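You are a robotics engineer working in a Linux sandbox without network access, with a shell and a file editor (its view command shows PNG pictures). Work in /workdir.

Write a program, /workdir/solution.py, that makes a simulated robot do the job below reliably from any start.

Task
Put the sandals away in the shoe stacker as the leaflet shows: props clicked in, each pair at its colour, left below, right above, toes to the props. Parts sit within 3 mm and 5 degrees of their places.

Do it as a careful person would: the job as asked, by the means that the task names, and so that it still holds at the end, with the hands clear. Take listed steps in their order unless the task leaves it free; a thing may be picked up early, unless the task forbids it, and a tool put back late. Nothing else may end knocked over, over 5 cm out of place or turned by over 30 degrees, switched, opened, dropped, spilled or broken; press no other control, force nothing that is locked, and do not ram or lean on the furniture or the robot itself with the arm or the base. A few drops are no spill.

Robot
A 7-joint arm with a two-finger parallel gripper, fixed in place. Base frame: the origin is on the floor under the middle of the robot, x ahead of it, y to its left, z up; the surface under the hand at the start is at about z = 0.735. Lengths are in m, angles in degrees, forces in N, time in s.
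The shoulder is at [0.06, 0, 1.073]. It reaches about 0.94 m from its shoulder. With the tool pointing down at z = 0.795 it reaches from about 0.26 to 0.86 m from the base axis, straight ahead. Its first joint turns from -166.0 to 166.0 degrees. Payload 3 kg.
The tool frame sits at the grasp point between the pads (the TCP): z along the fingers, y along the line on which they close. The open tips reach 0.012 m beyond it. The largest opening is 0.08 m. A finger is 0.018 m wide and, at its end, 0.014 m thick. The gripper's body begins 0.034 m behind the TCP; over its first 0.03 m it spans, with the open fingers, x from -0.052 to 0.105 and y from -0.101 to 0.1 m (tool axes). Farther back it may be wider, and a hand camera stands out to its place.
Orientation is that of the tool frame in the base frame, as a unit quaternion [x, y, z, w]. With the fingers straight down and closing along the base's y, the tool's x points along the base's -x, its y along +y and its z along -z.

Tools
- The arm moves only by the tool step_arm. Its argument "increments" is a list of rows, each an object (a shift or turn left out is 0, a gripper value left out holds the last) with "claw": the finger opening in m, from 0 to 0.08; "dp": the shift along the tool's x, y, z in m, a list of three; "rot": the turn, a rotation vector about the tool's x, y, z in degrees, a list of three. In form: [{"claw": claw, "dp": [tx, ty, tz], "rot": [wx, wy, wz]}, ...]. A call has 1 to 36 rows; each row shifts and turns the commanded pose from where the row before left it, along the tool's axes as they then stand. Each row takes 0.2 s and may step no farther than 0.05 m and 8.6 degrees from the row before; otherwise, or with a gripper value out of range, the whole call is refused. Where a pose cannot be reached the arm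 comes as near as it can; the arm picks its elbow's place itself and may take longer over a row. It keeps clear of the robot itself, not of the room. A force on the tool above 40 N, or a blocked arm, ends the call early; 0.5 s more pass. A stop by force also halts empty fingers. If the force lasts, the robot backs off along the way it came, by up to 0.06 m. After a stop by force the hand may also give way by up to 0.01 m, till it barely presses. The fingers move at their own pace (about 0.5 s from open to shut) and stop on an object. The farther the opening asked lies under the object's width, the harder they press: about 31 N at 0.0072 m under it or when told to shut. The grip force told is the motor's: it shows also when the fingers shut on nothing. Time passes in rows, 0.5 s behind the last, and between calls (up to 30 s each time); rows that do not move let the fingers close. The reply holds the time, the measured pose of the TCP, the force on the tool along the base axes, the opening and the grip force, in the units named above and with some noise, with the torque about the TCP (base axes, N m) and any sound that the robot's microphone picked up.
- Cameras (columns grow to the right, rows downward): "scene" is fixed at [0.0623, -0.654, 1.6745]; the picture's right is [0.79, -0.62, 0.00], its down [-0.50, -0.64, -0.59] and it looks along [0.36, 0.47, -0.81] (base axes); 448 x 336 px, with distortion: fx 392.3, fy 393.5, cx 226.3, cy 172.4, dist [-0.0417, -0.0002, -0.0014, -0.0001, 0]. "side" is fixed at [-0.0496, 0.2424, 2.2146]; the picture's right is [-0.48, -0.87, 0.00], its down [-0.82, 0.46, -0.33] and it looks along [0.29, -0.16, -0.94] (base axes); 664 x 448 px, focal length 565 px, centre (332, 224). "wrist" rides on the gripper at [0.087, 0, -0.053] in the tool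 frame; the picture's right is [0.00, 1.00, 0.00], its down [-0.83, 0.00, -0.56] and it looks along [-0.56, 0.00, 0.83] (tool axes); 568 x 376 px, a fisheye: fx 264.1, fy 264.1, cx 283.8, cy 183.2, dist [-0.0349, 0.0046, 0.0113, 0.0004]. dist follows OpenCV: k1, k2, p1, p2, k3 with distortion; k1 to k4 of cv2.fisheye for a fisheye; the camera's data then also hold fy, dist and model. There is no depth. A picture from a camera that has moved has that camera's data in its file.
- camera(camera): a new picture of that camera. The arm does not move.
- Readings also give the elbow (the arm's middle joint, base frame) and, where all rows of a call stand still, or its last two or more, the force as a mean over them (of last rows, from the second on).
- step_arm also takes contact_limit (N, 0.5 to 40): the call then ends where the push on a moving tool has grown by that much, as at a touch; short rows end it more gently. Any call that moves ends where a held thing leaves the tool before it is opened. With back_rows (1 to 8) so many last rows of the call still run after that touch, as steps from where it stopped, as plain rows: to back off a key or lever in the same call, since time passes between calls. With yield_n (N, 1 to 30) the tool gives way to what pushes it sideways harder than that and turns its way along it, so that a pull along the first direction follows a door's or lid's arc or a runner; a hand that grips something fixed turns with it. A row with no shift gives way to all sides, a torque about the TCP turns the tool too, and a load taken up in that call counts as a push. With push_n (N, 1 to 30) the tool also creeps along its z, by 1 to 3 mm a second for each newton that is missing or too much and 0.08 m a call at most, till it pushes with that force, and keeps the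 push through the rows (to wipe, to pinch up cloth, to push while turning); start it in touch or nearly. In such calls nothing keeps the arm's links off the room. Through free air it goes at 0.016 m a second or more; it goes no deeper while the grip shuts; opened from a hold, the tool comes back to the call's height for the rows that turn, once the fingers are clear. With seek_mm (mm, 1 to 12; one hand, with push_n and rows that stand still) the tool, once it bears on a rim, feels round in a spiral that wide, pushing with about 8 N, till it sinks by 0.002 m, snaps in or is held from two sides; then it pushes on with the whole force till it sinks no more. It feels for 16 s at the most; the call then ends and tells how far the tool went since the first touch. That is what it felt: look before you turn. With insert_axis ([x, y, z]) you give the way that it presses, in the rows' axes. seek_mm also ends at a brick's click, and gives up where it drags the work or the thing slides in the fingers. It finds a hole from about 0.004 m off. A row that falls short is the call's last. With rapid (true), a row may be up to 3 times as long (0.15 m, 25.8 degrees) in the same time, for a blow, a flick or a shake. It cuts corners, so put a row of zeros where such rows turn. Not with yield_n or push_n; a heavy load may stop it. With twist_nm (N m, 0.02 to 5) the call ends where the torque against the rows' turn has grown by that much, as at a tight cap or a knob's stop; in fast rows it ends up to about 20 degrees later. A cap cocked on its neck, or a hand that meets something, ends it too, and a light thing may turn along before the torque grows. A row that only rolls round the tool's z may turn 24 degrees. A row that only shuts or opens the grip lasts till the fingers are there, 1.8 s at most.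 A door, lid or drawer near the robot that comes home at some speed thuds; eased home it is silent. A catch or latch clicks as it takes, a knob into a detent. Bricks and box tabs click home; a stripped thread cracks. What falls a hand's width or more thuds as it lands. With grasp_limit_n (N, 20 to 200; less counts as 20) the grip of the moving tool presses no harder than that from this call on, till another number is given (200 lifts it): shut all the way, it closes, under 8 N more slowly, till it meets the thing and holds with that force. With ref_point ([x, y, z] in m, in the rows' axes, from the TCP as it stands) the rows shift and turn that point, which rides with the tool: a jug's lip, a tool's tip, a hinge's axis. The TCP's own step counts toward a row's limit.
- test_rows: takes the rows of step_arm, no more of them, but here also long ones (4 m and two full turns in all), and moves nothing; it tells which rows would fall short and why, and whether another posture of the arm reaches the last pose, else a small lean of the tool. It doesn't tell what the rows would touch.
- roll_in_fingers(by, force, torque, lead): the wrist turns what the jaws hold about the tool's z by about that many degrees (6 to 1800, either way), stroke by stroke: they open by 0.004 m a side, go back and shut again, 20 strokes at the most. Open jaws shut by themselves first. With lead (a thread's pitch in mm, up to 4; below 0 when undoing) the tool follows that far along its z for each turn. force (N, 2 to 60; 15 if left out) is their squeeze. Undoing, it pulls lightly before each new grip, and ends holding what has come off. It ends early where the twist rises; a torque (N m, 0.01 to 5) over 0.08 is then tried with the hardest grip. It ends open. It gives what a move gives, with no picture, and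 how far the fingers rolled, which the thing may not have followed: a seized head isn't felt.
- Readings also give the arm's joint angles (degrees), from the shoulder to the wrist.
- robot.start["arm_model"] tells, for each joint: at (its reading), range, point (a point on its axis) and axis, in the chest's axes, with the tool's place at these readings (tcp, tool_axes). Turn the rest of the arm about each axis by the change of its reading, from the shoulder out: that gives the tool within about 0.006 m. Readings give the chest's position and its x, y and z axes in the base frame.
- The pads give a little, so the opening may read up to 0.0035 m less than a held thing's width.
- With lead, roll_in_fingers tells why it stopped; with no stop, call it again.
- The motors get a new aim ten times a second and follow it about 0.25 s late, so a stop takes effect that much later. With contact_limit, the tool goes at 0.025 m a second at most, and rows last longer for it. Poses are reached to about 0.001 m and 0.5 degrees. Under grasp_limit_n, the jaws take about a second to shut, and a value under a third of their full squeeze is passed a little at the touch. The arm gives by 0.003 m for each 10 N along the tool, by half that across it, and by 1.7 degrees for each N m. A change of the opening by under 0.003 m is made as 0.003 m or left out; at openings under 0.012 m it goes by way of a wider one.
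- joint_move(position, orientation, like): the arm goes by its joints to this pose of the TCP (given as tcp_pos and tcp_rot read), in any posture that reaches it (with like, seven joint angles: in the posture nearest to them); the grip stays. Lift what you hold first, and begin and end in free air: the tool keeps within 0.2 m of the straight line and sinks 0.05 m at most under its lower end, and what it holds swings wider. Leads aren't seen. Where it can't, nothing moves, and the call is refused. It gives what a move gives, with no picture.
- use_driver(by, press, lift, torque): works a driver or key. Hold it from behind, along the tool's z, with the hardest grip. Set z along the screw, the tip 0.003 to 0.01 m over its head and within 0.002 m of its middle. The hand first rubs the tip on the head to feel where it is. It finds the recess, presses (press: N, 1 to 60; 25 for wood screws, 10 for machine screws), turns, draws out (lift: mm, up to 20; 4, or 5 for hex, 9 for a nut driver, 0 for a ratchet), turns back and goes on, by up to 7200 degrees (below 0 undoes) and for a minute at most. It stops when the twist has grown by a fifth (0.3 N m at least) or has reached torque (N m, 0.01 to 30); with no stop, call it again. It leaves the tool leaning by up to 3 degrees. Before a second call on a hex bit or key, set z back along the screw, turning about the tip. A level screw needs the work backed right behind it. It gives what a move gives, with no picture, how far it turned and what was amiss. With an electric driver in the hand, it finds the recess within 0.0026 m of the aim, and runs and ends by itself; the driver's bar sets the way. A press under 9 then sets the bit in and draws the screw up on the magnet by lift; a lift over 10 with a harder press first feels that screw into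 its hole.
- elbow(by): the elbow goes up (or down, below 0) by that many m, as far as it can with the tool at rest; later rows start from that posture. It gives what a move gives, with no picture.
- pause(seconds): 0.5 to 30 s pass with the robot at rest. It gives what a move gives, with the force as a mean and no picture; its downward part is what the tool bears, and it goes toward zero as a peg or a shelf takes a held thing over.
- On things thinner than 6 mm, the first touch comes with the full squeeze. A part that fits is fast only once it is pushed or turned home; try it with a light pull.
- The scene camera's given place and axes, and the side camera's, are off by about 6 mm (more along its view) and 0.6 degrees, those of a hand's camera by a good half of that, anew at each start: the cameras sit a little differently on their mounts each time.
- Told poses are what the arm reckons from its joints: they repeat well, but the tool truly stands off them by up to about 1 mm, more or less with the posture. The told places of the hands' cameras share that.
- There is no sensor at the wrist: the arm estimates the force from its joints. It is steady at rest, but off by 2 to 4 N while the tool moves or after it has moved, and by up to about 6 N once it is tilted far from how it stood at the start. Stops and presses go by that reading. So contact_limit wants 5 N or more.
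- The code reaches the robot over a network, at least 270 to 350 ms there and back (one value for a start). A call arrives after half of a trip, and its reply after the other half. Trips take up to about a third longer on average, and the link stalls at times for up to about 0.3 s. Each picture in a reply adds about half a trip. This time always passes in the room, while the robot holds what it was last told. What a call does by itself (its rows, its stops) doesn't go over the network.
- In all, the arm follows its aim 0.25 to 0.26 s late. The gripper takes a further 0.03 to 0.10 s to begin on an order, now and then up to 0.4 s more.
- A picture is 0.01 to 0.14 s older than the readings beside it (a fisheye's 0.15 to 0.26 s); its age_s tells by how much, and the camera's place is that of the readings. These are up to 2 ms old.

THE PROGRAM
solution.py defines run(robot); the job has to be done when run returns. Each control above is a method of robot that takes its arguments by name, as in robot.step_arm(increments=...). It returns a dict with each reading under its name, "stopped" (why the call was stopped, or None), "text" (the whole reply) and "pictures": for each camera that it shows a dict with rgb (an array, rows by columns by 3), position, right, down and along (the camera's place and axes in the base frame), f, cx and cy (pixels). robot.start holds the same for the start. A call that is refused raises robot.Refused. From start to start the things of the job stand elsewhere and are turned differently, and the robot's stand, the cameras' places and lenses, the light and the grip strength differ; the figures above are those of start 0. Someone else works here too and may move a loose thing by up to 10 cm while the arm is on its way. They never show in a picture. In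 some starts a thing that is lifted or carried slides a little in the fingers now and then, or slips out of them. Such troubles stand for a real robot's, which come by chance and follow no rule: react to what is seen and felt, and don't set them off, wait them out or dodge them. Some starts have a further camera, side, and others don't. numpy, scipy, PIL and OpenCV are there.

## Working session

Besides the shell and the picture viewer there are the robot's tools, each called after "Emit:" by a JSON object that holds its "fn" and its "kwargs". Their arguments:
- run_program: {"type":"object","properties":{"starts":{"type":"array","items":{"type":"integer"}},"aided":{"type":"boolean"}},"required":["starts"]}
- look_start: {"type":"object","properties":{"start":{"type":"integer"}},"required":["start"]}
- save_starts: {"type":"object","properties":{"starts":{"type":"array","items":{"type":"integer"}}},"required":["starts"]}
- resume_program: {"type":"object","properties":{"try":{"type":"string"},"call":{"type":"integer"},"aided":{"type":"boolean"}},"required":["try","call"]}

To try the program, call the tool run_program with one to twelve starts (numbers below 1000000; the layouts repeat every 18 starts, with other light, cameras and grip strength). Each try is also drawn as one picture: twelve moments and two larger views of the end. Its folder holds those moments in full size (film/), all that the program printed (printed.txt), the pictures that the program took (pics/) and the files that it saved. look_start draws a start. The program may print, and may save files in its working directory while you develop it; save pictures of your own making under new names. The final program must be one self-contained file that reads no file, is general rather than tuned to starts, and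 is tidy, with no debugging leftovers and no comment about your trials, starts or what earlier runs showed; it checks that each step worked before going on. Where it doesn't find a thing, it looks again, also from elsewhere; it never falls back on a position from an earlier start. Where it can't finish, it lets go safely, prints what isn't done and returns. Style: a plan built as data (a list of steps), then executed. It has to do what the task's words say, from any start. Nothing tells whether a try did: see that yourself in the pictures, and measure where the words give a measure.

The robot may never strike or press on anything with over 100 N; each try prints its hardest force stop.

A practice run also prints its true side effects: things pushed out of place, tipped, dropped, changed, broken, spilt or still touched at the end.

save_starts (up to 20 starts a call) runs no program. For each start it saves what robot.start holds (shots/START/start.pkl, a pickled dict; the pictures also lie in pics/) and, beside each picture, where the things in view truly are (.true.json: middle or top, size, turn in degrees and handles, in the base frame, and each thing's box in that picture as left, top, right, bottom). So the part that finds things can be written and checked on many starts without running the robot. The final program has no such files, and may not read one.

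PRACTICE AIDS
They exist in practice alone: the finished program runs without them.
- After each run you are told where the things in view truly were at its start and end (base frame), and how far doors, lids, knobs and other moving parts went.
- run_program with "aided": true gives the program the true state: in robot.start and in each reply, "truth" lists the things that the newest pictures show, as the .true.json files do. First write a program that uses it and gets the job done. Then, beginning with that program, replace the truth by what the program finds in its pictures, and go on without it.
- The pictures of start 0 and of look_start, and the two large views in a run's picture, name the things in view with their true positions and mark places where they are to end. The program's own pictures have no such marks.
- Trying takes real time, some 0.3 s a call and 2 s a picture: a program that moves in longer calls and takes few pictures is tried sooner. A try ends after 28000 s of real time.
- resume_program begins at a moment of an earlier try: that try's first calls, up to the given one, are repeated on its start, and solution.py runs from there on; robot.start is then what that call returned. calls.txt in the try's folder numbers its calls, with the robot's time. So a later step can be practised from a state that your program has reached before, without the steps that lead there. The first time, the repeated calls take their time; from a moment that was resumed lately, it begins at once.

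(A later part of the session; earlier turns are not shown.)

```bash
cd /workdir; cat src/a_geometry.py src/b_shapes.py src/c_vision.py
```

```text
"""Put the sandals away in the shoe stacker, as its leaflet shows.

The parts are found by fitting their known shapes to pictures from the hand camera. Lengths are
in millimetres and angles in degrees; a pose is a 4x4 matrix in the robot's base frame.
"""
from collections import namedtuple
from contextlib import suppress
from copy import copy
from itertools import islice, product

import cv2
import numpy as np
from numpy.linalg import inv, norm
from scipy.interpolate import CubicSpline
from scipy.optimize import least_squares
from scipy.spatial.transform import Rotation


# ------------------------------------------------------------------------------------ geometry

UP = np.array([0.0, 0.0, 1.0])


def pose(x=0, y=0, z=0, yaw=0, pitch=0, roll=0):
    """A pose from its place and angles; a positive pitch raises its x axis."""
    T = np.eye(4)
    T[:3, :3] = Rotation.from_euler('ZYX', [yaw, -pitch, roll], degrees=True).as_matrix()
    T[:3, 3] = x, y, z
    return T


def nudge(step):
    """The pose, or poses, of a shift and a rotation vector (six numbers)."""
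    step = np.asarray(step, float)
    T = np.tile(np.eye(4), step.shape[:-1] + (1, 1))
    T[..., :3, :3] = Rotation.from_rotvec(step[..., 3:], degrees=True).as_matrix()
    T[..., :3, 3] = step[..., :3]
    return T


def offset(A, B):
    """The shift and rotation vector that lead from pose A to pose B, along A's axes."""
    D = inv(A) @ B
    return np.r_[D[:3, 3], Rotation.from_matrix(D[:3, :3]).as_rotvec(degrees=True)]


def apply(T, points):
    return points @ T[..., :3, :3].swapaxes(-1, -2) + T[..., None, :3, 3]


def raised(T, by):
    T = T.copy()
    T[2, 3] += by
    return T


def backed(hand, by):
    """A hand pose drawn back as steeply as its pads can slide along what is between them."""
    way = UP - hand[:3, 1] * hand[2, 1]
    return pose(*by * way / (norm(way) + 1e-9)) @ hand


def at_height(T, z):
    return raised(T, z - T[2, 3])


def wrap(angle):
    return (angle + 180) % 360 - 180


def heading(T):
    """The direction, seen from above, at right angles to the pose's y axis."""
    return np.degrees(np.arctan2(-T[0, 1], T[1, 1]))


def slant(T):
    """The angle between a pose's z axis and the vertical."""
    return np.degrees(np.arccos(np.clip(T[2, 2], -1, 1)))


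def lattice(xs, ys, zs):
    return np.array(list(product(xs, ys, zs)), float)


def boxes(*spans):
    """Boxes from spans (x0, x1, y0, y1, z0, z1), each as the map of the unit cube onto it."""
    spans = np.array(spans, float).reshape(-1, 3, 2)
    B = np.tile(np.eye(4), (len(spans), 1, 1))
    B[:, range(3), range(3)] = abs(spans[..., 1] - spans[..., 0]) / 2
    B[:, :3, 3] = spans.mean(2)
    return B


def corners(solids):
    return apply(solids, lattice((-1, 1), (-1, 1), (-1, 1))).reshape(-1, 3)


def gap(A, B):
    """The clearance between two sets of boxes, at most 60; below zero where they overlap."""
    reach = [abs(S[:, :3, :3]).sum(2) for S in (A, B)]
    apart = A[:, None, :3, 3] - B[None, :, :3, 3]
    i, j = np.nonzero((abs(apart) - reach[0][:, None] - reach[1]).max(2) < 60)
    if not len(i):
        return 60.0
    a, b = A[i, :3, :3].swapaxes(1, 2), B[j, :3, :3].swapaxes(1, 2)
    axes = np.hstack([a, b, np.cross(a[:, :, None], b[:, None]).reshape(-1, 9, 3)])
    length = norm(axes, axis=2)
    spans = abs(axes @ np.hstack([a, b]).swapaxes(1, 2)).sum(2)
    clear = (abs(axes @ apart[i, j, :, None])[..., 0] - spans) / np.maximum(length, 1e-6)
    return min(60.0, np.where(length > 1e-3, clear, -np.inf).max(1).min())


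def hidden(points, eye, solids):
    """Which of the points are hidden from the eye by the boxes."""
    into = inv(solids)
    inner = 1 - 0.6 / norm(solids[:, :3, :3], axis=1)[:, None]
    start = apply(into, points)
    way = apply(into, eye[None]) - start + 1e-9
    t0, t1 = (-inner - start) / way, (inner - start) / way
    enter, leave = np.minimum(t0, t1).max(2), np.maximum(t0, t1).min(2)
    return ((leave > np.maximum(enter, 0)) & (enter < 1)).any(0)


# -------------------------------------------------------------------------------------- shapes

RED, YELLOW, BLUE, VIVID, PALE, SLATE, DARK, LINE = range(8)
COLOURS = {'yellow': YELLOW, 'red': RED, 'blue': BLUE}

# edges: rows of a point, the edge's direction, the way to its paler side (zero if not known) and
#   from where it shows: 1 only from its paler side, -1 only from the other, 0 from anywhere.
# patches: (points, tint, weight); a negative weight says that the points must not show the tint.
Shape = namedtuple('Shape', 'edges patches solids')


def line(*stops, paler=0, rim=False, step=3.0, margin=1.5):
    """Edge rows along straight pieces; paler is 1 or -1 for the left or right side, or 'up'."""
    rows = []
    for a, b in zip(np.array(stops[:-1], float), np.array(stops[1:], float)):
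        length = norm(b - a)
        way = (b - a) / length
        side = UP if paler == 'up' else paler * np.cross(UP, way)
        for s in np.linspace(margin, length - margin, max(2, round(length / step))):
            rows.append([*(a + s * way), *way, *side, rim])
    return np.array(rows)


def ring(x0, x1, y0, y1, z, **options):
    return line((x0, y0, z), (x1, y0, z), (x1, y1, z), (x0, y1, z), (x0, y0, z), **options)


def posts(xs, ys, z0, z1):
    return np.vstack([line((x, y, z0), (x, y, z1)) for x, y in product(xs, ys)])


def curve(stops, count, closed=False):
    """Edge rows along a smooth curve through the stops."""
    stops = np.array(stops + stops[:1] if closed else stops, float)
    along = np.r_[0, np.cumsum(norm(np.diff(stops, axis=0), axis=1))]
    spline = CubicSpline(along, stops, bc_type='periodic' if closed else 'natural')
    s = (np.arange(count) + 0.5) * along[-1] / count
    way = spline(s, 1) / norm(spline(s, 1), axis=1)[:, None]
    return np.c_[spline(s), way, np.zeros((count, 4))]


def placed(edges, T):
    turn = T[:3, :3].T
    return np.c_[apply(T, edges[:, :3]), edges[:, 3:6] @ turn, edges[:, 6:9] @ turn, edges[:, 9]]


def joined(*members):
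    """One shape out of (shape, pose) pairs."""
    return Shape(np.vstack([placed(shape.edges, T) for shape, T in members]),
                 [(apply(T, points), tint, weight) for shape, T in members for points, tint, weight in shape.patches],
                 np.concatenate([T @ shape.solids for shape, T in members]))


BAYS = (100, 0, -100)


def base_shape():
    """Origin: the middle of the middle bay. x runs from the cradles to the sockets."""
    edges, solids = [], [(-117.5, 117.5, -155, 155, -14.5, -0.5)]
    for y in BAYS:
        socket, cradle = (88.4, 113.5, y - 24.5, y + 24.5), (-111.5, -88.9, y - 34, y + 34)
        edges += [ring(-82.4, 82.4, y - 31.9, y + 31.9, 0, step=6, margin=12),
                  ring(-75.1, 75.1, y - 24.8, y + 24.8, 0, paler=1, step=6, margin=9),
                  ring(*socket, 12.7, paler=1, rim=True), ring(*socket, 0.4, paler='up', step=4),
                  ring(92.8, 109.1, y - 20.2, y + 20.2, 12.7, paler=-1),
                  line((-88.9, y + 34, 26.6), (-111.5, y + 34, 26.6), (-111.5, y - 34, 26.6),
                       (-88.9, y - 34, 26.6), paler=1, rim=True, step=4),
                  line((-88.9, y - 29, 19), (-88.9, y + 29, 19), paler=1, rim=True, step=4),
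                  ring(*cradle, 0.4, paler='up', step=4)]
        solids += [(*socket, 0, 12.7), (*cradle, 0, 19), (-111.5, -107.1, y - 34, y + 34, 19, 26.6),
                   (-111.5, -88.9, y + 30.1, y + 34, 19, 26.6), (-111.5, -88.9, y - 34, y - 30.1, 19, 26.6)]
    patches = [(np.vstack([BAY_FRAME + (0, y, 0) for y in BAYS]), VIVID, 2),
               (lattice((-60, 0, 60), [y + d for y in BAYS for d in (-14, 14)], (0,)), PALE, 1),
               (lattice((-100, -30, 30, 100), (-145, -50, 50, 145), (0,)), DARK, 1),
               (lattice((-100,), [y + d for y in BAYS for d in (-25, 0, 25)], (20,)), PALE, 1)]
    return Shape(np.vstack(edges), patches, boxes(*solids))


def prop_shape():
    """Origin: the middle of the tenon's foot. The ears stand apart along y."""
    t, w, ear, tenon, waist, shoulder = 7.55, 34.7, 30.4, 19.65, 14.8, 64.1
    edges = [ring(-t, t, -ear, ear, shoulder), ring(-t, t, ear, w, 75), ring(-t, t, -w, -ear, 75),
             ring(-t, t, -tenon, tenon, 0), posts((-t, t), (-w, w), waist, 75),
             posts((-t, t), (-ear, ear), shoulder, 75), posts((-t, t), (-tenon, tenon), 0, waist)]
    for s in (-1, 1):
        edges.append(line((-t, s * tenon, waist), (-t, s * w, waist), (t, s * w, waist), (t, s * tenon, waist)))
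    body = np.vstack([lattice((-4, 4), (-30, -10, 10, 30), (20, 40, 60)), lattice((0,), (-15, 15), (5,)),
                      lattice((0,), (-32.5, 32.5), (70,))])
    around = np.vstack([lattice((0,), (-43, 43), (20, 40, 60)), lattice((0,), (-15, 15), (80,)),
                        lattice((-17, 17), (-25, 0, 25), (20, 60))])
    solids = boxes((-t, t, -w, w, waist, shoulder), (-t, t, -tenon, tenon, 0, waist + 2),
                   (-t, t, ear, w, shoulder - 2, 75), (-t, t, -w, -ear, shoulder - 2, 75))
    return Shape(np.vstack(edges), [(body, SLATE, 2), (around, SLATE, -1)], solids)


def deck_shape():
    """Origin: the middle of the underside. x runs from the lip to the far end."""
    w, stripes = 28.8, -78.2 + 20 * np.arange(9)
    edges = [ring(-105.1, 111, -w, w, 8.9, paler=1, step=4), ring(-110.4, -105.1, -w, w, 20.5, step=6),
             ring(-111, 111, -w, w, 0.4, paler='up', step=5)]
    for x, side in product(stripes, (-1, 1)):
        edges.append(line((x - 1.54 * side, -22, 9.3), (x - 1.54 * side, 22, 9.3), paler=side, step=8, margin=3))
    around = np.vstack([lattice((-80, -25, 25, 80), (-39, 39), (9,)), lattice((120,), (-15, 15), (9,))])
    patches = [(lattice((-88, -48, -8, 32, 72, 104), (-23, 23), (9,)), PALE, 2),
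               (lattice(stripes, (-12, 12), (9,)), LINE, 1),
               (lattice((-108,), (-20, 0, 20), (21,)), PALE, -0.5), (around, PALE, -1)]
    return Shape(np.vstack(edges), patches, boxes((-111, 111, -w, w, 0, 9), (-110.6, -105, -w, w, 7, 20.6)))


def sandal_shape(tint, side):
    """Origin: the middle of the sole's underside. x runs to the toe; side is 1 for a left one."""
    outline = curve([(x, side * y, 14.1 + 0.72 * (x / 80 + (x / 80) ** 2)) for x, y in INSOLE], 110, closed=True)
    outline[:, 6:9] = side * np.cross(UP, outline[:, 3:6])
    edges = [outline[(outline[:, 0] < 17) | (outline[:, 0] > 58)],
             line(*[(x, y, 13.7) for x, y in LETTERS[side]], paler=-1, step=5.5, margin=1.2)]
    for x, middle, outward, shows, heights in ((20, 1.1, -1, -1, (39.5, 36.1, 29)), (20, 1.1, -1, 1, (36.8, 33, 22.6)),
                                               (52.2, -1.3, 1, -1, (34.4, 31.7, 25.8)), (52.2, -1.3, 1, 1, (31.7, 28.6, 19.5))):
        edges.append(curve([(x, side * middle + y, heights[k]) for y, k in zip((-24, -16, 0, 16, 24), (2, 1, 0, 1, 2))], 14))
        edges[-1][:, 6:] = outward, 0, 0, shows
    strap = np.vstack([lattice((25, 36, 47), (-7, 7), (35,)), lattice((25, 36, 47), (-22, 22), (28,))])
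    patches = [(strap, tint, 2), (lattice((-69, -28, -12, 2, 66), (-9 * side, 9 * side), (14,)), PALE, 1),
               (outline[::6, :3] - 1.5 * outline[::6, 6:9] - UP, tint, 1),
               (lattice((-58, -49, -40), (2.7,), (14,)), LINE, 0.5)]
    sole = boxes((-80, 5, -20.8 * side, 25 * side, 0, 13.5), (5, 66, -29.5, 29.5, 0, 13.5),
                 (66, 80, -22.5 * side, 17.5 * side, 0, 13.5))
    arch = [pose(36, y, z, pitch=pitch, roll=-roll) @ boxes((-16, 16, -half, half, -3.5, 0))[0]
            for y, z, pitch, roll, half in ((0, 36.6, -9, 0, 10), (15, 34, -7, 25, 9), (-15, 34, -7, -25, 9),
                                            (26, 22.5, 0, 68, 10), (-26, 22.5, 0, -68, 10))]
    return Shape(np.vstack(edges), patches, np.array([*sole, *arch]))


def leaflet_shape():
    """Origin: the middle of the bottom edge. It is known by its dark picture of the stacker from above."""
    face = pose(pitch=60)
    patches = [(lattice((73,), (y,), (0,)), tint, 0.5) for y, tint in ((-82, RED), (-126, YELLOW), (-170, BLUE))]
    patches += [(lattice((30, 70, 110), (-62, -104, -148, -190), (0,)), DARK, 1),
                (lattice((10, 45, 100), (-48, -82, -126, -170, -202), (0,)), PALE, 1)]
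    return Shape(placed(ring(17.5, 121.5, -194.5, -57, 0, paler=-1), face),
                 [(apply(face, points), tint, weight) for points, tint, weight in patches],
                 face @ boxes((0, 306, -210, 210, -12, -1)))


def board_shape():
    """Origin: the middle of the top."""
    inside = np.vstack([lattice((-165, 165), range(-400, 401, 50), (0,)), lattice(range(-150, 151, 30), (-440, 440), (0,))])
    outside = np.vstack([lattice((185,), range(-400, 401, 50), (0,)), lattice(range(-150, 151, 30), (-460, 460), (0,))])
    return Shape(ring(-175, 175, -450, 450, 0, paler=-1, step=10), [(inside, DARK, 1), (outside, DARK, -1)],
                 boxes((-175, 175, -450, 450, -8, 0)))


BAY_FRAME = np.vstack([lattice((-50, 0, 50), (-28.4, 28.4), (0,)), lattice((-79, 79), (0,), (0,))])
INSOLE = [(-77, 2.1), (-73.8, -9.7), (-64.9, -16.7), (-53.4, -18.3), (-33.4, -17.7), (-13.4, -17.5),
          (1.7, -19.6), (19.9, -23.9), (36.7, -25.8), (53.4, -25.5), (67.5, -21.9), (75.5, -13.8),
          (77, -2.9), (74.3, 8.1), (65.6, 17.2), (53.6, 22.9), (36.5, 25), (16.6, 25.6),
          (1.7, 23.5), (-13.4, 22.2), (-33.4, 22.1), (-53.3, 21.7), (-64.2, 19.4), (-72.4, 12.8)]
LETTERS = {1: [(-35.4, 4.8), (-60.5, 4.8), (-60.5, -5.2), (-56.5, -5.2), (-56.5, 0.1), (-35.4, 0.1), (-35.4, 4.8)],
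           -1: [(-35.4, 5.4), (-60.5, 5.4), (-60.5, -6.3), (-37.9, -6.3), (-35.4, -3.3), (-35.4, 5.4)]}
BASE, PROP, DECK, LEAFLET, BOARD = base_shape(), prop_shape(), deck_shape(), leaflet_shape(), board_shape()


# -------------------------------------------------------------------------------------- vision

def ramp(value, low, high):
    return np.clip((value - low) / (high - low), 0, 1)


def sample(image, pixels, mode=cv2.INTER_LINEAR):
    """The image's values at an array of (column, row) places with two leading axes."""
    return cv2.remap(image, pixels.astype(np.float32), None, mode)


class View:
    """A picture from the hand camera, with the lens and the place that it was taken from."""

    def __init__(self, picture, hand, fingers, mount):
        self.told = np.eye(4)
        axes = np.array([picture['right'], picture['down'], picture['along']]).T
        self.told[:3, :3] = Rotation.from_matrix(axes).as_matrix()
        self.told[:3, 3] = np.array(picture['position']) * 1000
        self.camera = self.told @ mount
        self.focal = np.array([picture['f'], picture['fy']])
        self.centre = np.array([picture['cx'], picture['cy']])
        self.bend = np.r_[picture['dist'][::-1], 1]
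        self.rgb = cv2.GaussianBlur(picture['rgb'].astype(np.float32), (0, 0), 0.7)
        r, g, b = self.rgb.transpose(2, 0, 1)
        self.layers = np.dstack([(r + g + b) / 3, 1.5 * (b - r), 1.5 * g - 0.75 * (r + b), self.rgb.min(2)])
        rows, columns = np.indices(r.shape)
        palm = self.project(apply(hand, lattice((-23,), range(-150, 151, 10), (34,))))
        self.field = np.float32((np.hypot(columns - self.centre[0], rows - self.centre[1]) < 268) & (rows > 7)
                                & (rows < np.minimum(np.interp(columns, *palm.T), len(r) - 8)))
        self.fingers, self.tints = hand @ fingers, None
        self.free = self.field * (rows < len(r) - 40) * self.beside(self.fingers)

    def beside(self, solids):
        """A map that is 0 where the boxes show and 1 elsewhere."""
        mask = np.ones_like(self.field)
        for solid in solids:
            outline = cv2.convexHull(self.project(apply(solid, lattice(*[(-1.1, 0, 1.1)] * 3))).astype(np.int32))
            cv2.fillConvexPoly(mask, outline, 0)
        return mask

    def without(self, solids):
        """This view with the tints blanked where the boxes show."""
        view, mask = copy(self), self.beside(solids)
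        view.free, view.tints = self.free * mask, [tint * mask for tint in self.tints]
        return view

    def project(self, points, camera=None):
        camera = self.camera if camera is None else camera
        q = (points - camera[:3, 3]) @ camera[:3, :3]
        radius = np.hypot(q[..., 0], q[..., 1]) + 1e-9
        angle = np.minimum(np.arctan2(radius, q[..., 2]), 1.5)
        scale = angle * np.polyval(self.bend, angle * angle) / radius
        return self.centre + self.focal * q[..., :2] * scale[..., None]

    def sees(self, points, solids=()):
        seen = sample(self.field, self.project(points)[None])[0] > 0.5
        seen[seen] = ~hidden(points[seen], self.camera[:3, 3], np.array([*self.fingers, *solids]))
        return seen

    def sees_edges(self, edges, solids):
        on_paler_side = ((self.camera[:3, 3] - edges[:, :3]) * edges[:, 6:9]).sum(1)
        return self.sees(edges[:, :3], solids) & (on_paler_side * edges[:, 9] >= 0)

    def classify(self, grey):
        """Make a map for each tint. Colours count relative to the grey board as it is lit nearby."""
        rgb = (cv2.GaussianBlur(self.rgb, (0, 0), 0.8) + 3) / np.float32(grey + 3)
        coarse = np.log(rgb[::4, ::4])
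        level = coarse.mean(2, keepdims=True)
        board = (abs(coarse - level).max(2) < 0.035) * (abs(level[..., 0]) < 0.42) * self.free[::4, ::4]
        sums = cv2.GaussianBlur(np.dstack([coarse * board[..., None], board]), (0, 0), 14)
        rgb /= cv2.resize(np.exp(sums[..., :3] / (sums[..., 3:] + 0.02)), rgb.shape[1::-1])
        r, g, b = rgb.transpose(2, 0, 1)
        light, low, cool = rgb.mean(2), self.layers[..., 3], np.log(b / r)
        red = ramp(1 - np.maximum(g, b) / r, 0.25, 0.45) * ramp(r, 0.7, 1.0)
        yellow = ramp(1 - b / g, 0.2, 0.4) * ramp(g / r, 0.65, 0.75) * ramp(g, 0.7, 1.0)
        blue = ramp(1 - r / b, 0.22, 0.42)
        vivid = np.maximum.reduce([red, yellow, blue])
        unlined = cv2.morphologyEx(light, cv2.MORPH_CLOSE, np.ones((7, 7)))
        pale = ramp(unlined, 1.15, 1.45) * (1 - vivid)
        slate = np.maximum(ramp(cool, 0.025, 0.075), ramp(light, 0.8, 0.65) * ramp(cool, -0.05, 0))
        slate *= ramp(cool, 0.35, 0.25) * ramp(light, 1.6, 1.35)
        dark = ramp(light, 1.3, 1.0) * (1 - vivid)
        around = cv2.morphologyEx(low, cv2.MORPH_CLOSE, np.ones((11, 11)))
        thin = cv2.dilate(ramp(1 - (low + 5) / (around + 5), 0.08, 0.22), np.ones((3, 3)))
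        thin *= ramp(unlined, 0.6, 0.9) * (1 - vivid)
        self.tints = [m * self.free for m in (red, yellow, blue, vivid, pale, slate, dark, thin)]

    def find_edges(self, edges, reach):
        """For each edge row: the way across it in the picture, how far off it shows, how clearly.

        Distances are in pixels or, very close to the camera, in larger grains.
        """
        at, ahead, beside = self.project(edges[:, :3] + [[[0]], [[0.1]], [[0]]] * edges[:, 3:6]
                                         + [[[0]], [[0]], [[0.1]]] * edges[:, 6:9])
        along = (ahead - at) / (norm(ahead - at, axis=1)[:, None] + 1e-9)
        across = along[:, ::-1] * (-1, 1)
        paler = np.sign(((beside - at) * across).sum(1))[:, None]
        steps = np.arange(-reach - 1.5, reach + 1.6, 0.5)
        grain = np.maximum(1, 100 / norm(edges[:, :3] - self.camera[:3, 3], axis=1))[:, None]
        trace = at[:, None] + steps[:, None] * (grain * across)[:, None]
        profile = sum(sample(self.layers, trace + k * along[:, None], cv2.INTER_CUBIC) for k in (-1.5, 0, 1.5)) / 3
        rise = profile[:, 4:] - profile[:, :-4]
        rise = np.where(paler == 0, norm(rise[..., :3], axis=2), paler * rise[..., 3])
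        before, middle, after = rise[:, :-2], rise[:, 1:-1], rise[:, 2:]
        strength = ramp(middle / (profile[:, 3:-3, 0] + 30), 0.02, 0.15) * (middle >= before) * (middle > after)
        strength *= np.sqrt(ramp(middle / (middle.max(1, keepdims=True) + 1e-6), 0, 0.7))
        pick = np.arange(len(edges)), (strength / (1 + (steps[3:-3] / reach) ** 2)).argmax(1)
        bend = np.minimum(before[pick] - 2 * middle[pick] + after[pick], -1e-6)
        shift = steps[3:-3][pick[1]] + np.clip(0.25 * (before[pick] - after[pick]) / bend, -0.25, 0.25)
        return across / grain, shift, strength[pick]


def fit(shape, guess, views, doubt, others=(), reaches=(8, 5, 3, 3, 2, 2)):
    """Draw a pose onto the shape's edges in the views.

    doubt is how far the guess may be off along and about its own axes. Returns the pose, the
    share of the edges in sight that were found, and how many are in sight.
    """
    T, share, count = guess, 0.0, 0
    prior = 1 / np.square(doubt)
    tries = nudge(np.eye(6) * 0.01)
    for k, reach in enumerate(reaches):
        edges = placed(shape.edges, T)
        if k % 3 == 0:
            solids = np.array([*(T @ shape.solids), *others])
            sight = [(view, view.sees_edges(edges, solids)) for view in views]
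        rows = []
        for view, seen in sight:
            if seen.any():
                across, shift, strength = view.find_edges(edges[seen], reach)
                moves = view.project(apply(T @ tries, shape.edges[seen, :3])) - view.project(edges[seen, :3])
                rows.append(np.c_[(moves * across).sum(2).T / 0.01, shift, strength])
        if not rows:
            return guess, 0.0, 0
        J, shift, strength = np.split(np.vstack(rows), [6, 7], axis=1)
        shift, strength, step = shift[:, 0], strength[:, 0], np.zeros(6)
        for scale in np.array([1, 0.5, 0.25]) * reach:
            weight = strength / (1 + ((shift - J @ step) / scale) ** 2) ** 2 / reach
            step = np.linalg.solve(J.T * weight @ J + np.diag(prior),
                                   J.T * weight @ shift - prior * offset(guess, T))
        T, count = T @ nudge(step), len(shift)
        share = np.mean(ramp(strength, 0, 0.5) * ramp(abs(shift - J @ step), 1.6, 0.8))
    return T, share, count


def likeness(shape, poses, views):
    """For each pose and each patch of the shape, how well the pictures show its tint (0 to 1)."""
    marks = []
    for points, tint, weight in shape.patches:
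        world = apply(poses, points)
        pixels = [view.project(world) for view in views]
        shown = sum(sample(view.tints[tint], p) for view, p in zip(views, pixels))
        seen = sum(sample(view.free, p) for view, p in zip(views, pixels))
        mean = (shown / np.maximum(seen, 1)).mean(1)
        marks.append(mean if weight > 0 else 1 - mean)
    return np.array(marks).T


def home_in(shape, guess, views, doubt):
    """Move a rough pose to where the shape's patches suit the pictures best."""
    weights = np.array([abs(weight) for _, _, weight in shape.patches])
    chance, mean, spread = np.random.default_rng(0), np.zeros(6), np.diag(np.square(doubt))
    for _ in range(8):
        steps = chance.multivariate_normal(mean, spread, 200)
        marks = likeness(shape, guess @ nudge(steps), views) @ weights - 0.01 * np.square(steps / doubt).sum(1)
        best = steps[np.argsort(-marks)[:25]]
        mean, spread = best.mean(0), 0.7 * np.cov(best.T) + 0.3 * spread
    return guess @ nudge(mean)


class Survey:
    """Several views, flattened onto level grids, on which shapes are slid about to find them."""
    CELL = 4.0

    def __init__(self, views, frame, half):
        self.views, self.frame, self.levels = views, frame, {}
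        xs, ys = (np.arange(-h, h + 1, self.CELL) for h in half)
        self.grid = lattice(xs, ys, (0,)).reshape(len(xs), len(ys), 3)

    def level(self, z):
        """Each tint's map at this height, as a mean over the views."""
        if z not in self.levels:
            world = apply(self.frame, self.grid + (0, 0, z))
            shown, seen = 0, 1e-3
            for view in self.views:
                pixels, ray = view.project(world), view.camera[:3, 3] - world
                weight = np.float32((200 * ray[..., 2]) ** 2 / np.square(ray).sum(2) ** 2)
                shown = shown + weight * np.array([sample(m, pixels) for m in view.tints])
                seen = seen + weight * sample(view.free, pixels)
            self.levels[z] = np.pad(shown / seen, ((0, 0), (80, 80), (80, 80)))
        return self.levels[z]

    def candidates(self, shape, attitude, count, turns=48, span=360):
        """The likeliest poses of a shape that rests in this attitude, turned about the vertical."""
        rows, columns = self.grid.shape[:2]
        poses = [pose(yaw=yaw) @ attitude for yaw in np.arange(turns) * span / turns]
        marks = np.zeros((turns, rows, columns), np.float32)
        for mark, T in zip(marks, poses):
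            for points, tint, weight in shape.patches:
                total = np.zeros_like(mark)
                for i, j, k in np.round(apply(T, points) / (self.CELL, self.CELL, 6)).astype(int):
                    total += self.level(6 * k)[tint, 80 + i:80 + i + rows, 80 + j:80 + j + columns]
                mark += total * (weight / len(points))
        found = []
        for _ in range(count):
            k, i, j = np.unravel_index(marks.argmax(), marks.shape)
            found.append((marks[k, i, j], self.frame @ pose(*self.grid[i, j]) @ poses[k]))
            near = np.arange(k - turns // 8, k + turns // 8 + 1) % turns
            marks[near, max(i - 7, 0):i + 8, max(j - 7, 0):j + 8] = -9
        return found
```

```bash
cd /workdir; cat src/d_arm.py src/e_scene.py
```

```text
# ----------------------------------------------------------------------------------------- arm

# A hand pose has its origin at the TCP, z from the fingers to the wrist and the camera towards -x.
TO_TOOL = np.diag([-1.0, 1.0, -1.0, 1.0])
PALM = boxes((-52, 52, -101, 101, 34, 100), (-108, -52, -45, 45, 34, 90), (-50, 50, -50, 50, 100, 260))
FOLDED = 168


class Trouble(Exception):
    """Something has not gone as planned, and things may lie otherwise than was thought."""


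class OutOfReach(Trouble):
    """The arm cannot go where it was to go."""


def fingers(opening):
    h = opening / 2
    return boxes(*[span for s in (-1, 1) for span in ((-9, 9, s * h, s * (h + 14), -12, 10),
                                                      (-10, 10, s * h, s * (h + 22), 10, 22),
                                                      (-12, 12, s * (h + 4), s * (h + 32), 22, 36))])


class Linkage:
    """The arm's joints, for telling which poses it reaches, and how."""

    def __init__(self, start):
        model, chest, tool = start['arm_model'], np.eye(4), np.eye(4)
        chest[:3] = np.c_[np.array(start['chest axes']).T, np.array(start['chest position']) * 1000]
        tool[:3] = np.c_[Rotation.from_matrix(np.array(model['tool_axes']).T).as_matrix(),
                         np.array(model['tcp']) * 1000]
        self.at, self.hand = np.array(model['at']), chest @ tool @ TO_TOOL
        self.low, self.high = (np.array(model['range']) + (3, -3)).T
        self.low[3], self.high[3] = 42, FOLDED + 5
        self.points = apply(chest, np.array(model['point']) * 1000)
        self.axes = np.array(model['axis']) @ chest[:3, :3].T

    def forward(self, joints):
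        """The hand's pose, and each joint's axis and a point on it."""
        T, axes, points = np.eye(4), [], []
        turns = nudge(np.c_[np.zeros((7, 3)), self.axes * (joints - self.at)[:, None]])
        for turn, axis, point in zip(turns, self.axes, self.points):
            axes.append(T[:3, :3] @ axis)
            points.append(T[:3, :3] @ point + T[:3, 3])
            turn[:3, 3] = point - turn[:3, :3] @ point
            T = T @ turn
        return T @ self.hand, np.array(axes), np.array(points)

    def polar(self, T):
        """A pose's distance from the first joint's axis, and its bearing."""
        x, y = T[:2, 3] - self.points[0, :2]
        return np.hypot(x, y), np.degrees(np.arctan2(y, x))

    def solve(self, hand):
        """Joint angles that give this hand pose with the elbow well up, or None."""
        bearing = self.polar(hand @ pose(z=200))[1]
        last = (bearing - heading(hand) + 225) % 360 - 225
        joints = rest = np.clip([bearing, 20, 0, 115, 0, 55, last], self.low, self.high)
        for k in range(40):
            T, axes, points = self.forward(joints)
            miss = np.r_[hand[:3, 3] - T[:3, 3], 5 * T[:3, :3] @ offset(T, hand)[3:]]
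            if k > 8 and norm(miss) < 0.5:
                return joints
            J = np.vstack([np.radians(np.cross(axes, T[:3, 3] - points)).T, 5 * axes.T])
            pull = (rest - joints) * (0.05, 0.05, 0.5, 0, 0.25, 0, 0) * (k < 8)
            free = np.ones(7)
            for _ in range(2):
                step = np.linalg.solve((J * free).T @ (J * free) + 0.03 * np.eye(7),
                                       free * (J.T @ miss + 0.03 * pull))
                free = free * ((joints > self.low) | (step > 0)) * ((joints < self.high) | (step < 0))
            joints = np.clip(joints + step * min(1, 25 / abs(step).max()), self.low, self.high)
        return None

    def twist(self, joints):
        """How awkward a posture is: the elbow swung out or tightly folded, the wrist straight or at its limit."""
        if joints is None:
            return np.inf
        return (max(0, abs(joints[2]) - 20) / 50 + max(0, joints[3] - FOLDED) + max(0, 15 - joints[5]) / 20
                + 1.5 * (not self.low[6] + 5 < joints[6] < self.high[6] - 5))

    def eased(self, T):
        """The pose, moved outwards or inwards if the wrist would be too close to the shoulder or too far from it."""
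        wrist = T @ pose(z=200)
        distance, bearing = self.polar(wrist)
        least = np.interp(self.points[1, 2] - wrist[2, 3], (-200, -100, 40, 95), (280, 325, 325, 250))
        shoulder = apply(inv(wrist), self.points[1:2])[0]
        stretch = np.hypot(norm(shoulder[:2]) - 88, shoulder[2] - 7)
        return pose(*pose(yaw=bearing)[:3, 0] * (max(0, least - distance) - max(0, stretch - 695))) @ T

    def forearm(self, joints):
        """Boxes round the wrist joint and the forearm."""
        elbow, wrist = self.forward(joints)[2][3:5]
        places = [pose(*(wrist + share * (elbow - wrist))) for share in (0, 0.25, 0.5)]
        return np.array(places) @ boxes((-55, 55) * 3)


def between(start, goal, turn=None, step=30.0):
    """Poses at even steps on the straight way to the goal, turning by `turn` about the vertical."""
    turn = wrap(heading(goal) - heading(start)) if turn is None else turn
    lean = offset(pose(yaw=turn) @ start, goal) * (0, 0, 0, 1, 1, 1)
    shift = goal[:3, 3] - start[:3, 3]
    count = int(np.ceil(max(norm(shift) / step, (abs(turn) + norm(lean)) / 7, 1)))
    path = []
    for share in np.arange(1, count + 1) / count:
        path.append(pose(yaw=share * turn) @ start @ nudge(share * lean))
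        path[-1][:3, 3] = start[:3, 3] + share * shift
    return path


class Arm:
    """Moves the hand from where it was last measured, and watches over what it holds."""

    def __init__(self, robot):
        self.robot, self.linkage = robot, Linkage(robot.start)
        self.holding, self.sounds, self.stopped = False, '', ''
        self.read(robot.start)

    def read(self, reply):
        tool = np.eye(4)
        tool[:3] = np.c_[Rotation.from_quat(reply['tcp_rot']).as_matrix(), np.array(reply['tcp_pos']) * 1000]
        self.hand, self.joints = tool @ TO_TOOL, np.array(reply['joint angles'])
        self.opening, self.squeeze = reply['grip_width'] * 1000, reply['grasp_force']
        self.sounds += ''.join(row for row in reply['text'].splitlines() if row.startswith('heard'))

    def has_something(self):
        """Whether the fingers press on anything. A doubtful reading is taken a second time."""
        if self.squeeze < 2 or 'left the tool' in self.stopped:
            self.read(self.robot.pause(seconds=1))
        return self.squeeze >= 2 and self.opening > 1.2

    def rows(self, path):
        steps = [offset(A @ TO_TOOL, B @ TO_TOOL) for A, B in zip([self.hand, *path], path)]
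        return [{'dp': (step[:3] / 1000).tolist(), 'rot': step[3:].tolist()} for step in steps]

    def send(self, rows, **options):
        """Run the rows; False if they were stopped."""
        for first in range(0, len(rows), 36):
            reply = self.robot.step_arm(increments=rows[first:first + 36], **options)
            self.read(reply)
            self.stopped = reply['stopped'] or ''
            if self.holding and not self.has_something():
                raise Trouble('it slipped out of the fingers')
            if self.stopped:
                return False
        return True

    def can_follow(self, path):
        return 'fall short' not in self.robot.test_rows(increments=self.rows(path[::-1][::len(path) // 36 + 1][::-1]))['text']

    def follow(self, path):
        """Go along the path; a stop for a part that turns out to be still held does not end it."""
        for _ in range(4):
            if self.send(self.rows(path)):
                return
            if 'left the tool' not in self.stopped:
                break
            nearest = np.argmin([norm(offset(self.hand, T)) for T in path])
            path = between(self.hand, path[nearest]) + path[nearest + 1:]
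        raise Trouble('the arm was stopped on its way')

    def glide(self, goal):
        self.follow(between(self.hand, goal, step=20))

    def settle(self, goal):
        """Go to a pose nearby, and take out what the arm falls short of it."""
        for _ in range(6):
            miss = offset(self.hand, goal)
            if norm(miss[:2]) < 0.55 and abs(miss[2]) < 1.5 and norm(miss[3:]) < 0.45:
                break
            self.glide(goal if norm(miss) > 2.5 else self.hand @ nudge(0.6 * miss))

    def feel(self, goal, force, step=4.0):
        """Go slowly to the goal; False if the hand meets something first."""
        return self.send(self.rows(between(self.hand, goal, step=step)), contact_limit=force)

    def set_fingers(self, opening):
        self.send([{'claw': opening / 1000}])

    def swing(self, goal):
        """Go to a pose by the joints, if there is such a way, which also brings the elbow up."""
        joints, tool = self.linkage.solve(goal), goal @ TO_TOOL
        with suppress(self.robot.Refused):
            self.read(self.robot.joint_move(position=(tool[:3, 3] / 1000).tolist(),
                                            orientation=Rotation.from_matrix(tool[:3, :3]).as_quat().tolist(),
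                                            like=(self.joints if joints is None else joints).tolist()))

    def turns(self, goal):
        """The two ways round to the goal's heading, first the one that suits the last joint."""
        short = wrap(heading(goal) - heading(self.hand))
        joints = self.linkage.solve(goal)
        bearings = wrap(self.linkage.polar(goal)[1] - self.linkage.polar(self.hand)[1])
        suits = short if joints is None else bearings + self.joints[6] - joints[6]
        return sorted((short, short - np.copysign(360, short)), key=lambda turn: abs(turn - suits))


# --------------------------------------------------------------------------------------- scene

TABLE_Z = 735.0
BOARD_Z, BAY_Z = TABLE_Z + 8, TABLE_Z + 22.5

# pose: the hand in the part's frame. opening, closing, parting: what the fingers are told before, for and
# after the grip. foam: the width of what they squash, if anything. cost: how much less good it is than the best.
Grip = namedtuple('Grip', 'pose opening closing parting foam cost', defaults=[0, 0])
# pose: midway between two faces, with its y axis across them. width: their distance. soft: whether they give.
Pinch = namedtuple('Pinch', 'pose width soft', defaults=[False])
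# grips: for putting it in. pinches: where else it can be held. rests: the attitudes in which it may lie, upright
# first. twins: poses of it that are as good. echoes: wrong poses that look much like the right one.
# sag: extra room to leave under it when it is carried.
Kind = namedtuple('Kind', 'name shape grips pinches rests twins echoes sag')
TILTS = [pose(), *(pose(pitch=pitch) for pitch in (-15, 15)), *(pose(roll=roll) for roll in (-80, -50, -25, 25, 50, 80))]


def leaning(x, y, z, pitches):
    """Hand poses over a point, facing either way; a leaning hand is raised so that its tips go no deeper."""
    return [pose(x, y, z + 9 * abs(np.sin(np.radians(p))) + 12 * (np.cos(np.radians(p)) - 1), yaw, p)
            for p in pitches for yaw in (0, 180)]


def ranked(grips, worst):
    return [grip._replace(cost=worst * rank / len(grips)) for rank, grip in enumerate(grips)]


def prop_kind():
    grips = [Grip(pose(z=z, pitch=pitch), 80, 0, 76) for pitch in (0, -12, 12) for z in (52, 58)]
    pinches = [*(Pinch(pose(z=z), 69.4) for z in (57, 42, 26)), Pinch(pose(z=5), 39.3),
               *(Pinch(pose(0, y, z, yaw=90), 15.1) for y in (0, -22, 22) for z in (55, 40, 25)),
               *(Pinch(pose(0, y, 32, roll=90), 64.1) for y in (0, -10, 10))]
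    rests = [pose(), pose(37, 0, 7.8, pitch=90), pose(0, 37, 35, roll=90)]
    return Kind('prop', PROP, ranked(grips, 1), pinches, rests, [pose(), pose(yaw=180)], [], 20)


def deck_kind():
    grips = [Grip(G, opening, 0, 66) for opening in (74, 66) for x in (-15, -5, -27, 6, -40, 18, -53, 32, -65, 45)
             for G in leaning(x, 0, 13.2, (0, -12, 12, -25))]
    pinches = [*(Pinch(pose(x, 0, 5), 57.6) for x in range(-96, 97, 32)),
               *(Pinch(pose(-107.8, y, z, yaw=90), 5.6) for y in (0, -17, 17) for z in (14.5, 18))]
    echoes = [pose(x, yaw=yaw) @ pose(-3.6 * (yaw > 0)) for yaw in (0, 180) for x in (0, -20, 20)][1:]
    return Kind('deck', DECK, ranked(grips, 9), pinches, [pose()], [pose()], echoes, 30)


def sandal_kind(colour, side):
    grips = [Grip(G, opening, 31, 56, 44.8) for opening in (68, 56) for x in (-21, -37, -8, -53)
             for G in leaning(x, 2.2 * side, 13.5, (0, -12, 12, -25))]
    grips += [Grip(G, 76, 44, 70, 57.5) for G in leaning(36, 0, 19, (0, -15, 15, -30))]
    pinches = [*(Pinch(pose(x, 2.2 * side, 6), 44.8, True) for x in (-56, -35, -14)), Pinch(pose(36, 0, 12), 57.5, True),
               *(Pinch(pose(36, y, z, yaw=90), 32) for y, z in ((0, 29), (-17, 25), (17, 25)))]
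    name = f"{'left' if side > 0 else 'right'} {colour} sandal"
    return Kind(name, sandal_shape(COLOURS[colour], side), ranked(grips, 9), pinches, [pose()], [pose()], [], 30)


def all_grips(kind):
    """The usual grips, and those at each pinch from all round, for a part that lies awkwardly."""
    grips, middle = list(kind.grips), kind.shape.solids[:, :3, 3].mean(0)
    for pinch, (depth, shallow), (margin, narrow) in product(kind.pinches, ((2, 0), (8, 1)), ((18, 0), (8, 1.5))):
        opening, foam = min(pinch.width + margin, 80), pinch.width * pinch.soft
        cost = 4 + shallow + narrow + norm(pinch.pose[:3, 3] - middle) / 60
        grips += [Grip(pinch.pose @ pose(yaw=yaw, pitch=pitch) @ pose(z=depth), opening,
                       max(foam - 13.5, 0), min(opening, pinch.width + 11), foam, cost)
                  for yaw in (0, 180) for pitch in np.arange(0, 360, 11.25)]
    return grips


def grips_for(kind, rest):
    """The grips in which a part can be put on a flat top in this attitude."""
    body = np.concatenate([PALM, fingers(80)])
    return [grip._replace(cost=grip.cost + leaning_cost(rest @ grip.pose)) for grip in all_grips(kind)
            if corners(rest @ grip.pose @ body)[:, 2].min() > -2]


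def leaning_cost(hand):
    return (slant(hand) / 45) ** 2


class Part:
    """A thing to be put in. Once it is seated, by a step of the plan, it rides with the base.

    last is where it was before it was lost; drift is how far off its aim it comes to lie when it is let go.
    """

    def __init__(self, kind):
        self.kind, self.pose, self.last, self.seated, self.clicked = kind, None, None, None, False
        self.drift = np.zeros(6)

    def solids(self):
        return self.pose @ self.kind.shape.solids

    def lose(self):
        """Note that it is no longer where it was."""
        self.pose, self.last, self.seated, self.clicked = None, self.pose, None, False


def merit(shape, T, share, count, views):
    """How well a fitted pose is borne out, by its edges and its colours (0 to 1)."""
    weights = np.array([abs(weight) for _, _, weight in shape.patches])
    return 0.7 * share * min(1, count / 45) + 0.3 * likeness(shape, T[None], views)[0] @ weights / weights.sum()


def misfit(A, B):
    """The distance and the angle between two poses of a part. Height, which pictures tell least well, counts half."""
    miss = offset(A, B)
    return norm(miss[:3] * (1, 1, 0.5)), norm(miss[3:])


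class Scene:
    """Where the base, the board, the leaflet and the parts are, as far as the pictures have shown."""

    def __init__(self):
        self.base = self.board = self.leaflet = self.grey = None
        self.mount, self.bays = np.eye(4), {}
        kinds = [prop_kind()] * 3 + [deck_kind()] * 3 + [sandal_kind(c, s) for c in COLOURS for s in (1, -1)]
        self.parts = [Part(kind) for kind in kinds]

    def others(self, *but):
        return [part for part in self.parts if part.pose is not None and part not in but]

    def lost(self):
        return [part for part in self.parts if part.pose is None]

    def solids(self, *but):
        """The boxes of everything that stands on the board, but for the parts named."""
        fixed = [T @ shape.solids for T, shape in ((self.base, BASE), (self.leaflet, LEAFLET)) if T is not None]
        return np.concatenate([np.zeros((0, 4, 4)), *fixed, *(part.solids() for part in self.others(*but))])

    def over(self, solids, *but):
        """The parts that lie in or over these boxes, but for those named."""
        above = np.concatenate([pose(z=z) @ solids for z in range(5, 90, 8)])
        return [part for part in self.others(*but) if not part.clicked and gap(part.solids(), above) < -1.5
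                and (not part.seated or part.solids()[:, 2, 3].min() > solids[:, 2, 3].min())]

    def ground(self):
        """The boxes of the table, the board and the wall at the table's left end."""
        if self.board is None:
            return boxes((250, 1200, -900, 900, 0, TABLE_Z))
        table = boxes((-200, 600, -900, 700, -60, -8), (-600, 600, 585, 700, -60, 600))
        return self.board @ np.concatenate([BOARD.solids, table])

    def stacker(self):
        """The base and the parts seated on it, as one shape."""
        whole = joined((BASE, pose()), *((p.kind.shape, inv(self.base) @ p.pose) for p in self.others() if p.seated))
        patches = [(points[~hidden(points + 2 * UP, 2000 * UP, whole.solids)], tint, weight)
                   for points, tint, weight in whole.patches if weight > 0]
        return whole._replace(patches=[patch for patch in patches if len(patch[0])])

    def move_base(self, seen):
        """Take over where on the board the base was seen, and what is seated on it."""
        base = pose(*seen[:2, 3], self.base[2, 3], heading(seen))
        for part in self.others():
            if part.seated:
                part.pose = base @ inv(self.base) @ part.pose
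        self.base = base

    def sight_base(self, views):
        """The base's pose as these views show it, or None if it is not about where it was."""
        loose = [box for part in self.others() if not part.seated for box in part.solids()]
        T, share, count = fit(self.stacker(), self.base, views, (4, 4, 1.5, 0.3, 0.3, 1.5), loose,
                              (14, 8, 5, 3, 3, 2, 2))
        if count < 60 or share < 0.5:
            return None
        self.move_base(T)
        return T

    def find_base(self, views, frame, half):
        """Search the views for the base; True if it is found."""
        shape = BASE if self.base is None else self.stacker()
        found = []
        for _, T in Survey(views, frame, half).candidates(shape, np.eye(4), 4, turns=72):
            T = home_in(shape, T, views, np.array((5, 5, 1, 0.1, 0.1, 3)))
            found.append(fit(shape, T, views, (8, 8, 5, 0.5, 0.5, 4), reaches=(8, 6, 4, 3, 3, 2)))
        T, share, count = max(found, key=lambda result: result[1])
        if share < 0.55 or count < 200:
            return False
        if self.base is None:
            self.base = at_height(T, BAY_Z)
        self.move_base(T)
        return True

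    def calibrate(self, views):
        """Find how the camera sits on its mount, from views of the base with the hand turned about."""
        marks, sightings = lattice((-100, 0, 100), (-130, 0, 130), (0,)), []
        for view in views:
            T, share, count = fit(BASE, self.base, [view], (8, 8, 5, 1, 1, 2), reaches=(14, 8, 5, 3, 3, 2, 2))
            if share > 0.6 and count > 300:
                sightings.append((view, view.project(apply(T, marks)), view.sees(apply(T, marks))))

        def misses(x):
            points = apply(self.base @ pose(*x[6:]), marks)
            rows = [(view.project(points, view.told @ nudge(x[:6])) - at)[seen] for view, at, seen in sightings]
            return np.r_[np.concatenate(rows, None), x[:3] / 6, x[3:6] / 0.6, self.base[2, 3] + x[8] - BAY_Z]

        if len(sightings) < 4:
            return False
        best = least_squares(misses, np.zeros(10), loss='soft_l1', f_scale=0.5)
        if np.median(abs(best.fun)) > 0.6:
            return False
        self.mount, self.base = nudge(best.x[:6]), self.base @ pose(*best.x[6:])
        for view in views:
            view.camera = view.told @ self.mount
        return True

    def read_colours(self, views):
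        """Take the grey of the board beside the base, and then each bay's colour; True if all three show."""
        beside = apply(self.base, lattice(range(-200, 110, 10), [*range(-440, -165, 10), *range(170, 445, 10)], (-14.5,)))
        colours = np.vstack([sample(view.rgb, view.project(beside)[None])[0][view.sees(beside)] for view in views])
        self.grey = np.percentile(colours, 40, axis=0)
        for _ in range(3):
            self.grey = np.median(colours[abs(np.log((colours + 3) / (self.grey + 3))).max(1) < 0.25], axis=0)
        for view in views:
            view.classify(self.grey)
        frame = Shape(None, [(BAY_FRAME, tint, 1) for tint in COLOURS.values()], None)
        marks = likeness(frame, np.array([self.base @ pose(y=y) for y in BAYS]), views)
        bays = {list(COLOURS)[row.argmax()]: y for row, y in zip(marks, BAYS)}
        self.bays = bays if len(bays) == len(BAYS) else {}
        return bool(self.bays)

    def find_board_and_leaflet(self, views):
        """Search for both near the base; True if both are found."""
        guess = home_in(BOARD, self.base @ pose(-50, 0, -14.5), views, np.array((30, 30, 0.1, 0.1, 0.1, 4)))
        self.board, share, _ = fit(BOARD, guess, views, (20, 20, 0.1, 0.1, 0.1, 3), self.solids(), (16, 12, 8, 5, 3, 3))
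        found = []
        for _, T in Survey(views, self.board @ pose(300, -80, -8), (200, 360)).candidates(LEAFLET, pose(yaw=-40), 8, 16, 80):
            T = home_in(LEAFLET, T, views, np.array((4, 4, 0.1, 0.1, 0.1, 4)))
            found.append(fit(LEAFLET, T, views, (5, 5, 1, 0.3, 0.3, 5)))
        T, leaflet_share, count = max(found, key=lambda result: result[1])
        if leaflet_share > 0.7 and count > 60:
            self.leaflet = T
        return share > 0.4 and self.leaflet is not None

    def sight(self, part, guess, views, doubt, echoes=True, reaches=(12, 8, 5, 3, 3, 2, 2)):
        """Fit a part from a guess and from its echoes: the best pose, its share of edges found, their count."""
        kind, others = part.kind, self.solids(part)
        best = fit(kind.shape, guess, views, doubt, others, reaches)
        if echoes and kind.echoes:
            fits = [best] + [fit(kind.shape, best[0] @ E, views, doubt, others, (4, 3, 2)) for E in kind.echoes]
            best = max(fits, key=lambda f: merit(kind.shape, *f, views) + 0.03 * (f is fits[0]))
        return best

    def is_gone(self, part, views):
        """Whether the views show that the part is not where it was."""
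        _, share, count = self.sight(part, part.pose, views, (1.5, 1.5, 1, 1, 1, 1.5), False, (5, 3, 2))
        return count > 50 and share < 0.35

    def check(self, views):
        """Follow the parts that are still about where they were, and forget where the others were."""
        for part in sorted(self.others(), key=lambda part: -part.pose[2, 3]):
            if part.clicked or (part.seated and self.over(part.solids(), part)):
                continue
            T, share, count = self.sight(part, part.pose, views, (3, 3, 1, 1.5, 1.5, 3), reaches=(6, 4, 3, 2, 2))
            distance, angle = misfit(part.pose, T)
            if count >= 60 and share < 0.5:
                part.lose()
            elif count >= 60 and (not part.seated or distance > 1.8 or angle > 3):
                part.pose, part.seated = T, None

    def trace(self, part, survey, attitudes, doubt):
        """Fit a part from the poses that a survey offers, the likeliest first; yields each merit and pose."""
        shape, views = part.kind.shape, survey.views
        guesses = [guess for attitude in attitudes for guess in survey.candidates(shape, attitude, 10)]
        tried = np.zeros((1, *shape.patches[0][0].shape))
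        for _, guess in sorted(guesses, key=lambda guess: -guess[0]):
            points = apply(guess, shape.patches[0][0])
            if norm(tried - points, axis=2).mean(1).min() > 12 and self.could_lie(part, guess, 10):
                tried = np.concatenate([tried, [points]])
                T, share, count = self.sight(part, home_in(shape, guess, views, doubt), views, doubt)
                yield merit(shape, T, share, count, views) * (count > 80 and self.could_lie(part, T, 5)), T

    def search_board(self, views):
        """Look for the parts whose places are not known, flat on the board."""
        survey, doubt = Survey(views, self.board @ pose(80), (300, 620)), np.array((4, 4, 1.5, 1.5, 1.5, 5))
        found = [(mark, T, part.kind) for part in {part.kind.name: part for part in self.lost()}.values()
                 for mark, T in self.trace(part, survey, part.kind.rests[:1], doubt)]
        for mark, T, kind in sorted(found, key=lambda result: -result[0]):
            waiting = [part for part in self.lost() if part.kind is kind]
            if waiting and mark > 0.62 and self.could_lie(waiting[0], T, 5):
                waiting[0].pose = T

    def search_stray(self, part, views, least):
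        """Look for a part that may lie anyhow on anything, first near its last place."""
        kind, doubt = part.kind, np.array((5, 5, 7, 10, 10, 7))
        attitudes = [raised(T, z - corners(T @ kind.shape.solids)[:, 2].min())
                     for T in (tilt @ rest for rest in kind.rests for tilt in TILTS) for z in range(0, 91, 15)]
        alike = [box for other in self.others() if other.kind is kind for box in other.solids()]
        views = [view.without(alike) for view in views]
        areas = [] if part.last is None else [(pose(*part.last[:2, 3], BOARD_Z), (160, 160))]
        best = None
        for area in [*areas, (self.board @ pose(80), (300, 620))]:
            for count, (mark, T) in enumerate(islice(self.trace(part, Survey(views, *area), attitudes, doubt), 160)):
                if mark > least:
                    best, least = T, mark
                if least > 0.74 and count > 15:
                    return self.identify(best, views, part)
        if best is not None:
            self.identify(best, views, part)

    def identify(self, T, views, likeliest):
        """Give a pose at which something was found to the lost part that suits it best."""
        def suits(part):
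            seen = self.sight(part, T, views, (2, 2, 2, 2, 2, 2), False)
            return merit(part.kind.shape, *seen, views) + 0.01 * (part is likeliest)

        max(self.lost(), key=suits).pose = T

    def search(self, views, least):
        """Look for the lost parts, from the top down, and accept what has at least this merit.

        A part whose last place is covered is taken to be still there.
        """
        if not self.others():
            self.search_board(views)
        for part in sorted(self.lost(), key=lambda part: 0 if part.last is None else -part.last[2, 3]):
            if part.pose is None and part.last is not None and self.over(part.last @ part.kind.shape.solids):
                part.pose = part.last
            if part.pose is None:
                self.search_stray(part, views, least)

    def could_lie(self, part, T, slack):
        """Whether a lost part could lie at this pose: on something, and not in another part or the base's plate."""
        solids = T @ part.kind.shape.solids
        taken = np.concatenate([self.ground(), self.base @ BASE.solids[:1], *(other.solids() for other in self.others())])
        unsure = [other.last @ other.kind.shape.solids for other in self.lost()
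                  if other is not part and other.last is not None]
        return gap(solids, taken) > -slack and gap(solids, np.concatenate([taken, self.solids(), *unsure])) < 1.5 * slack
```

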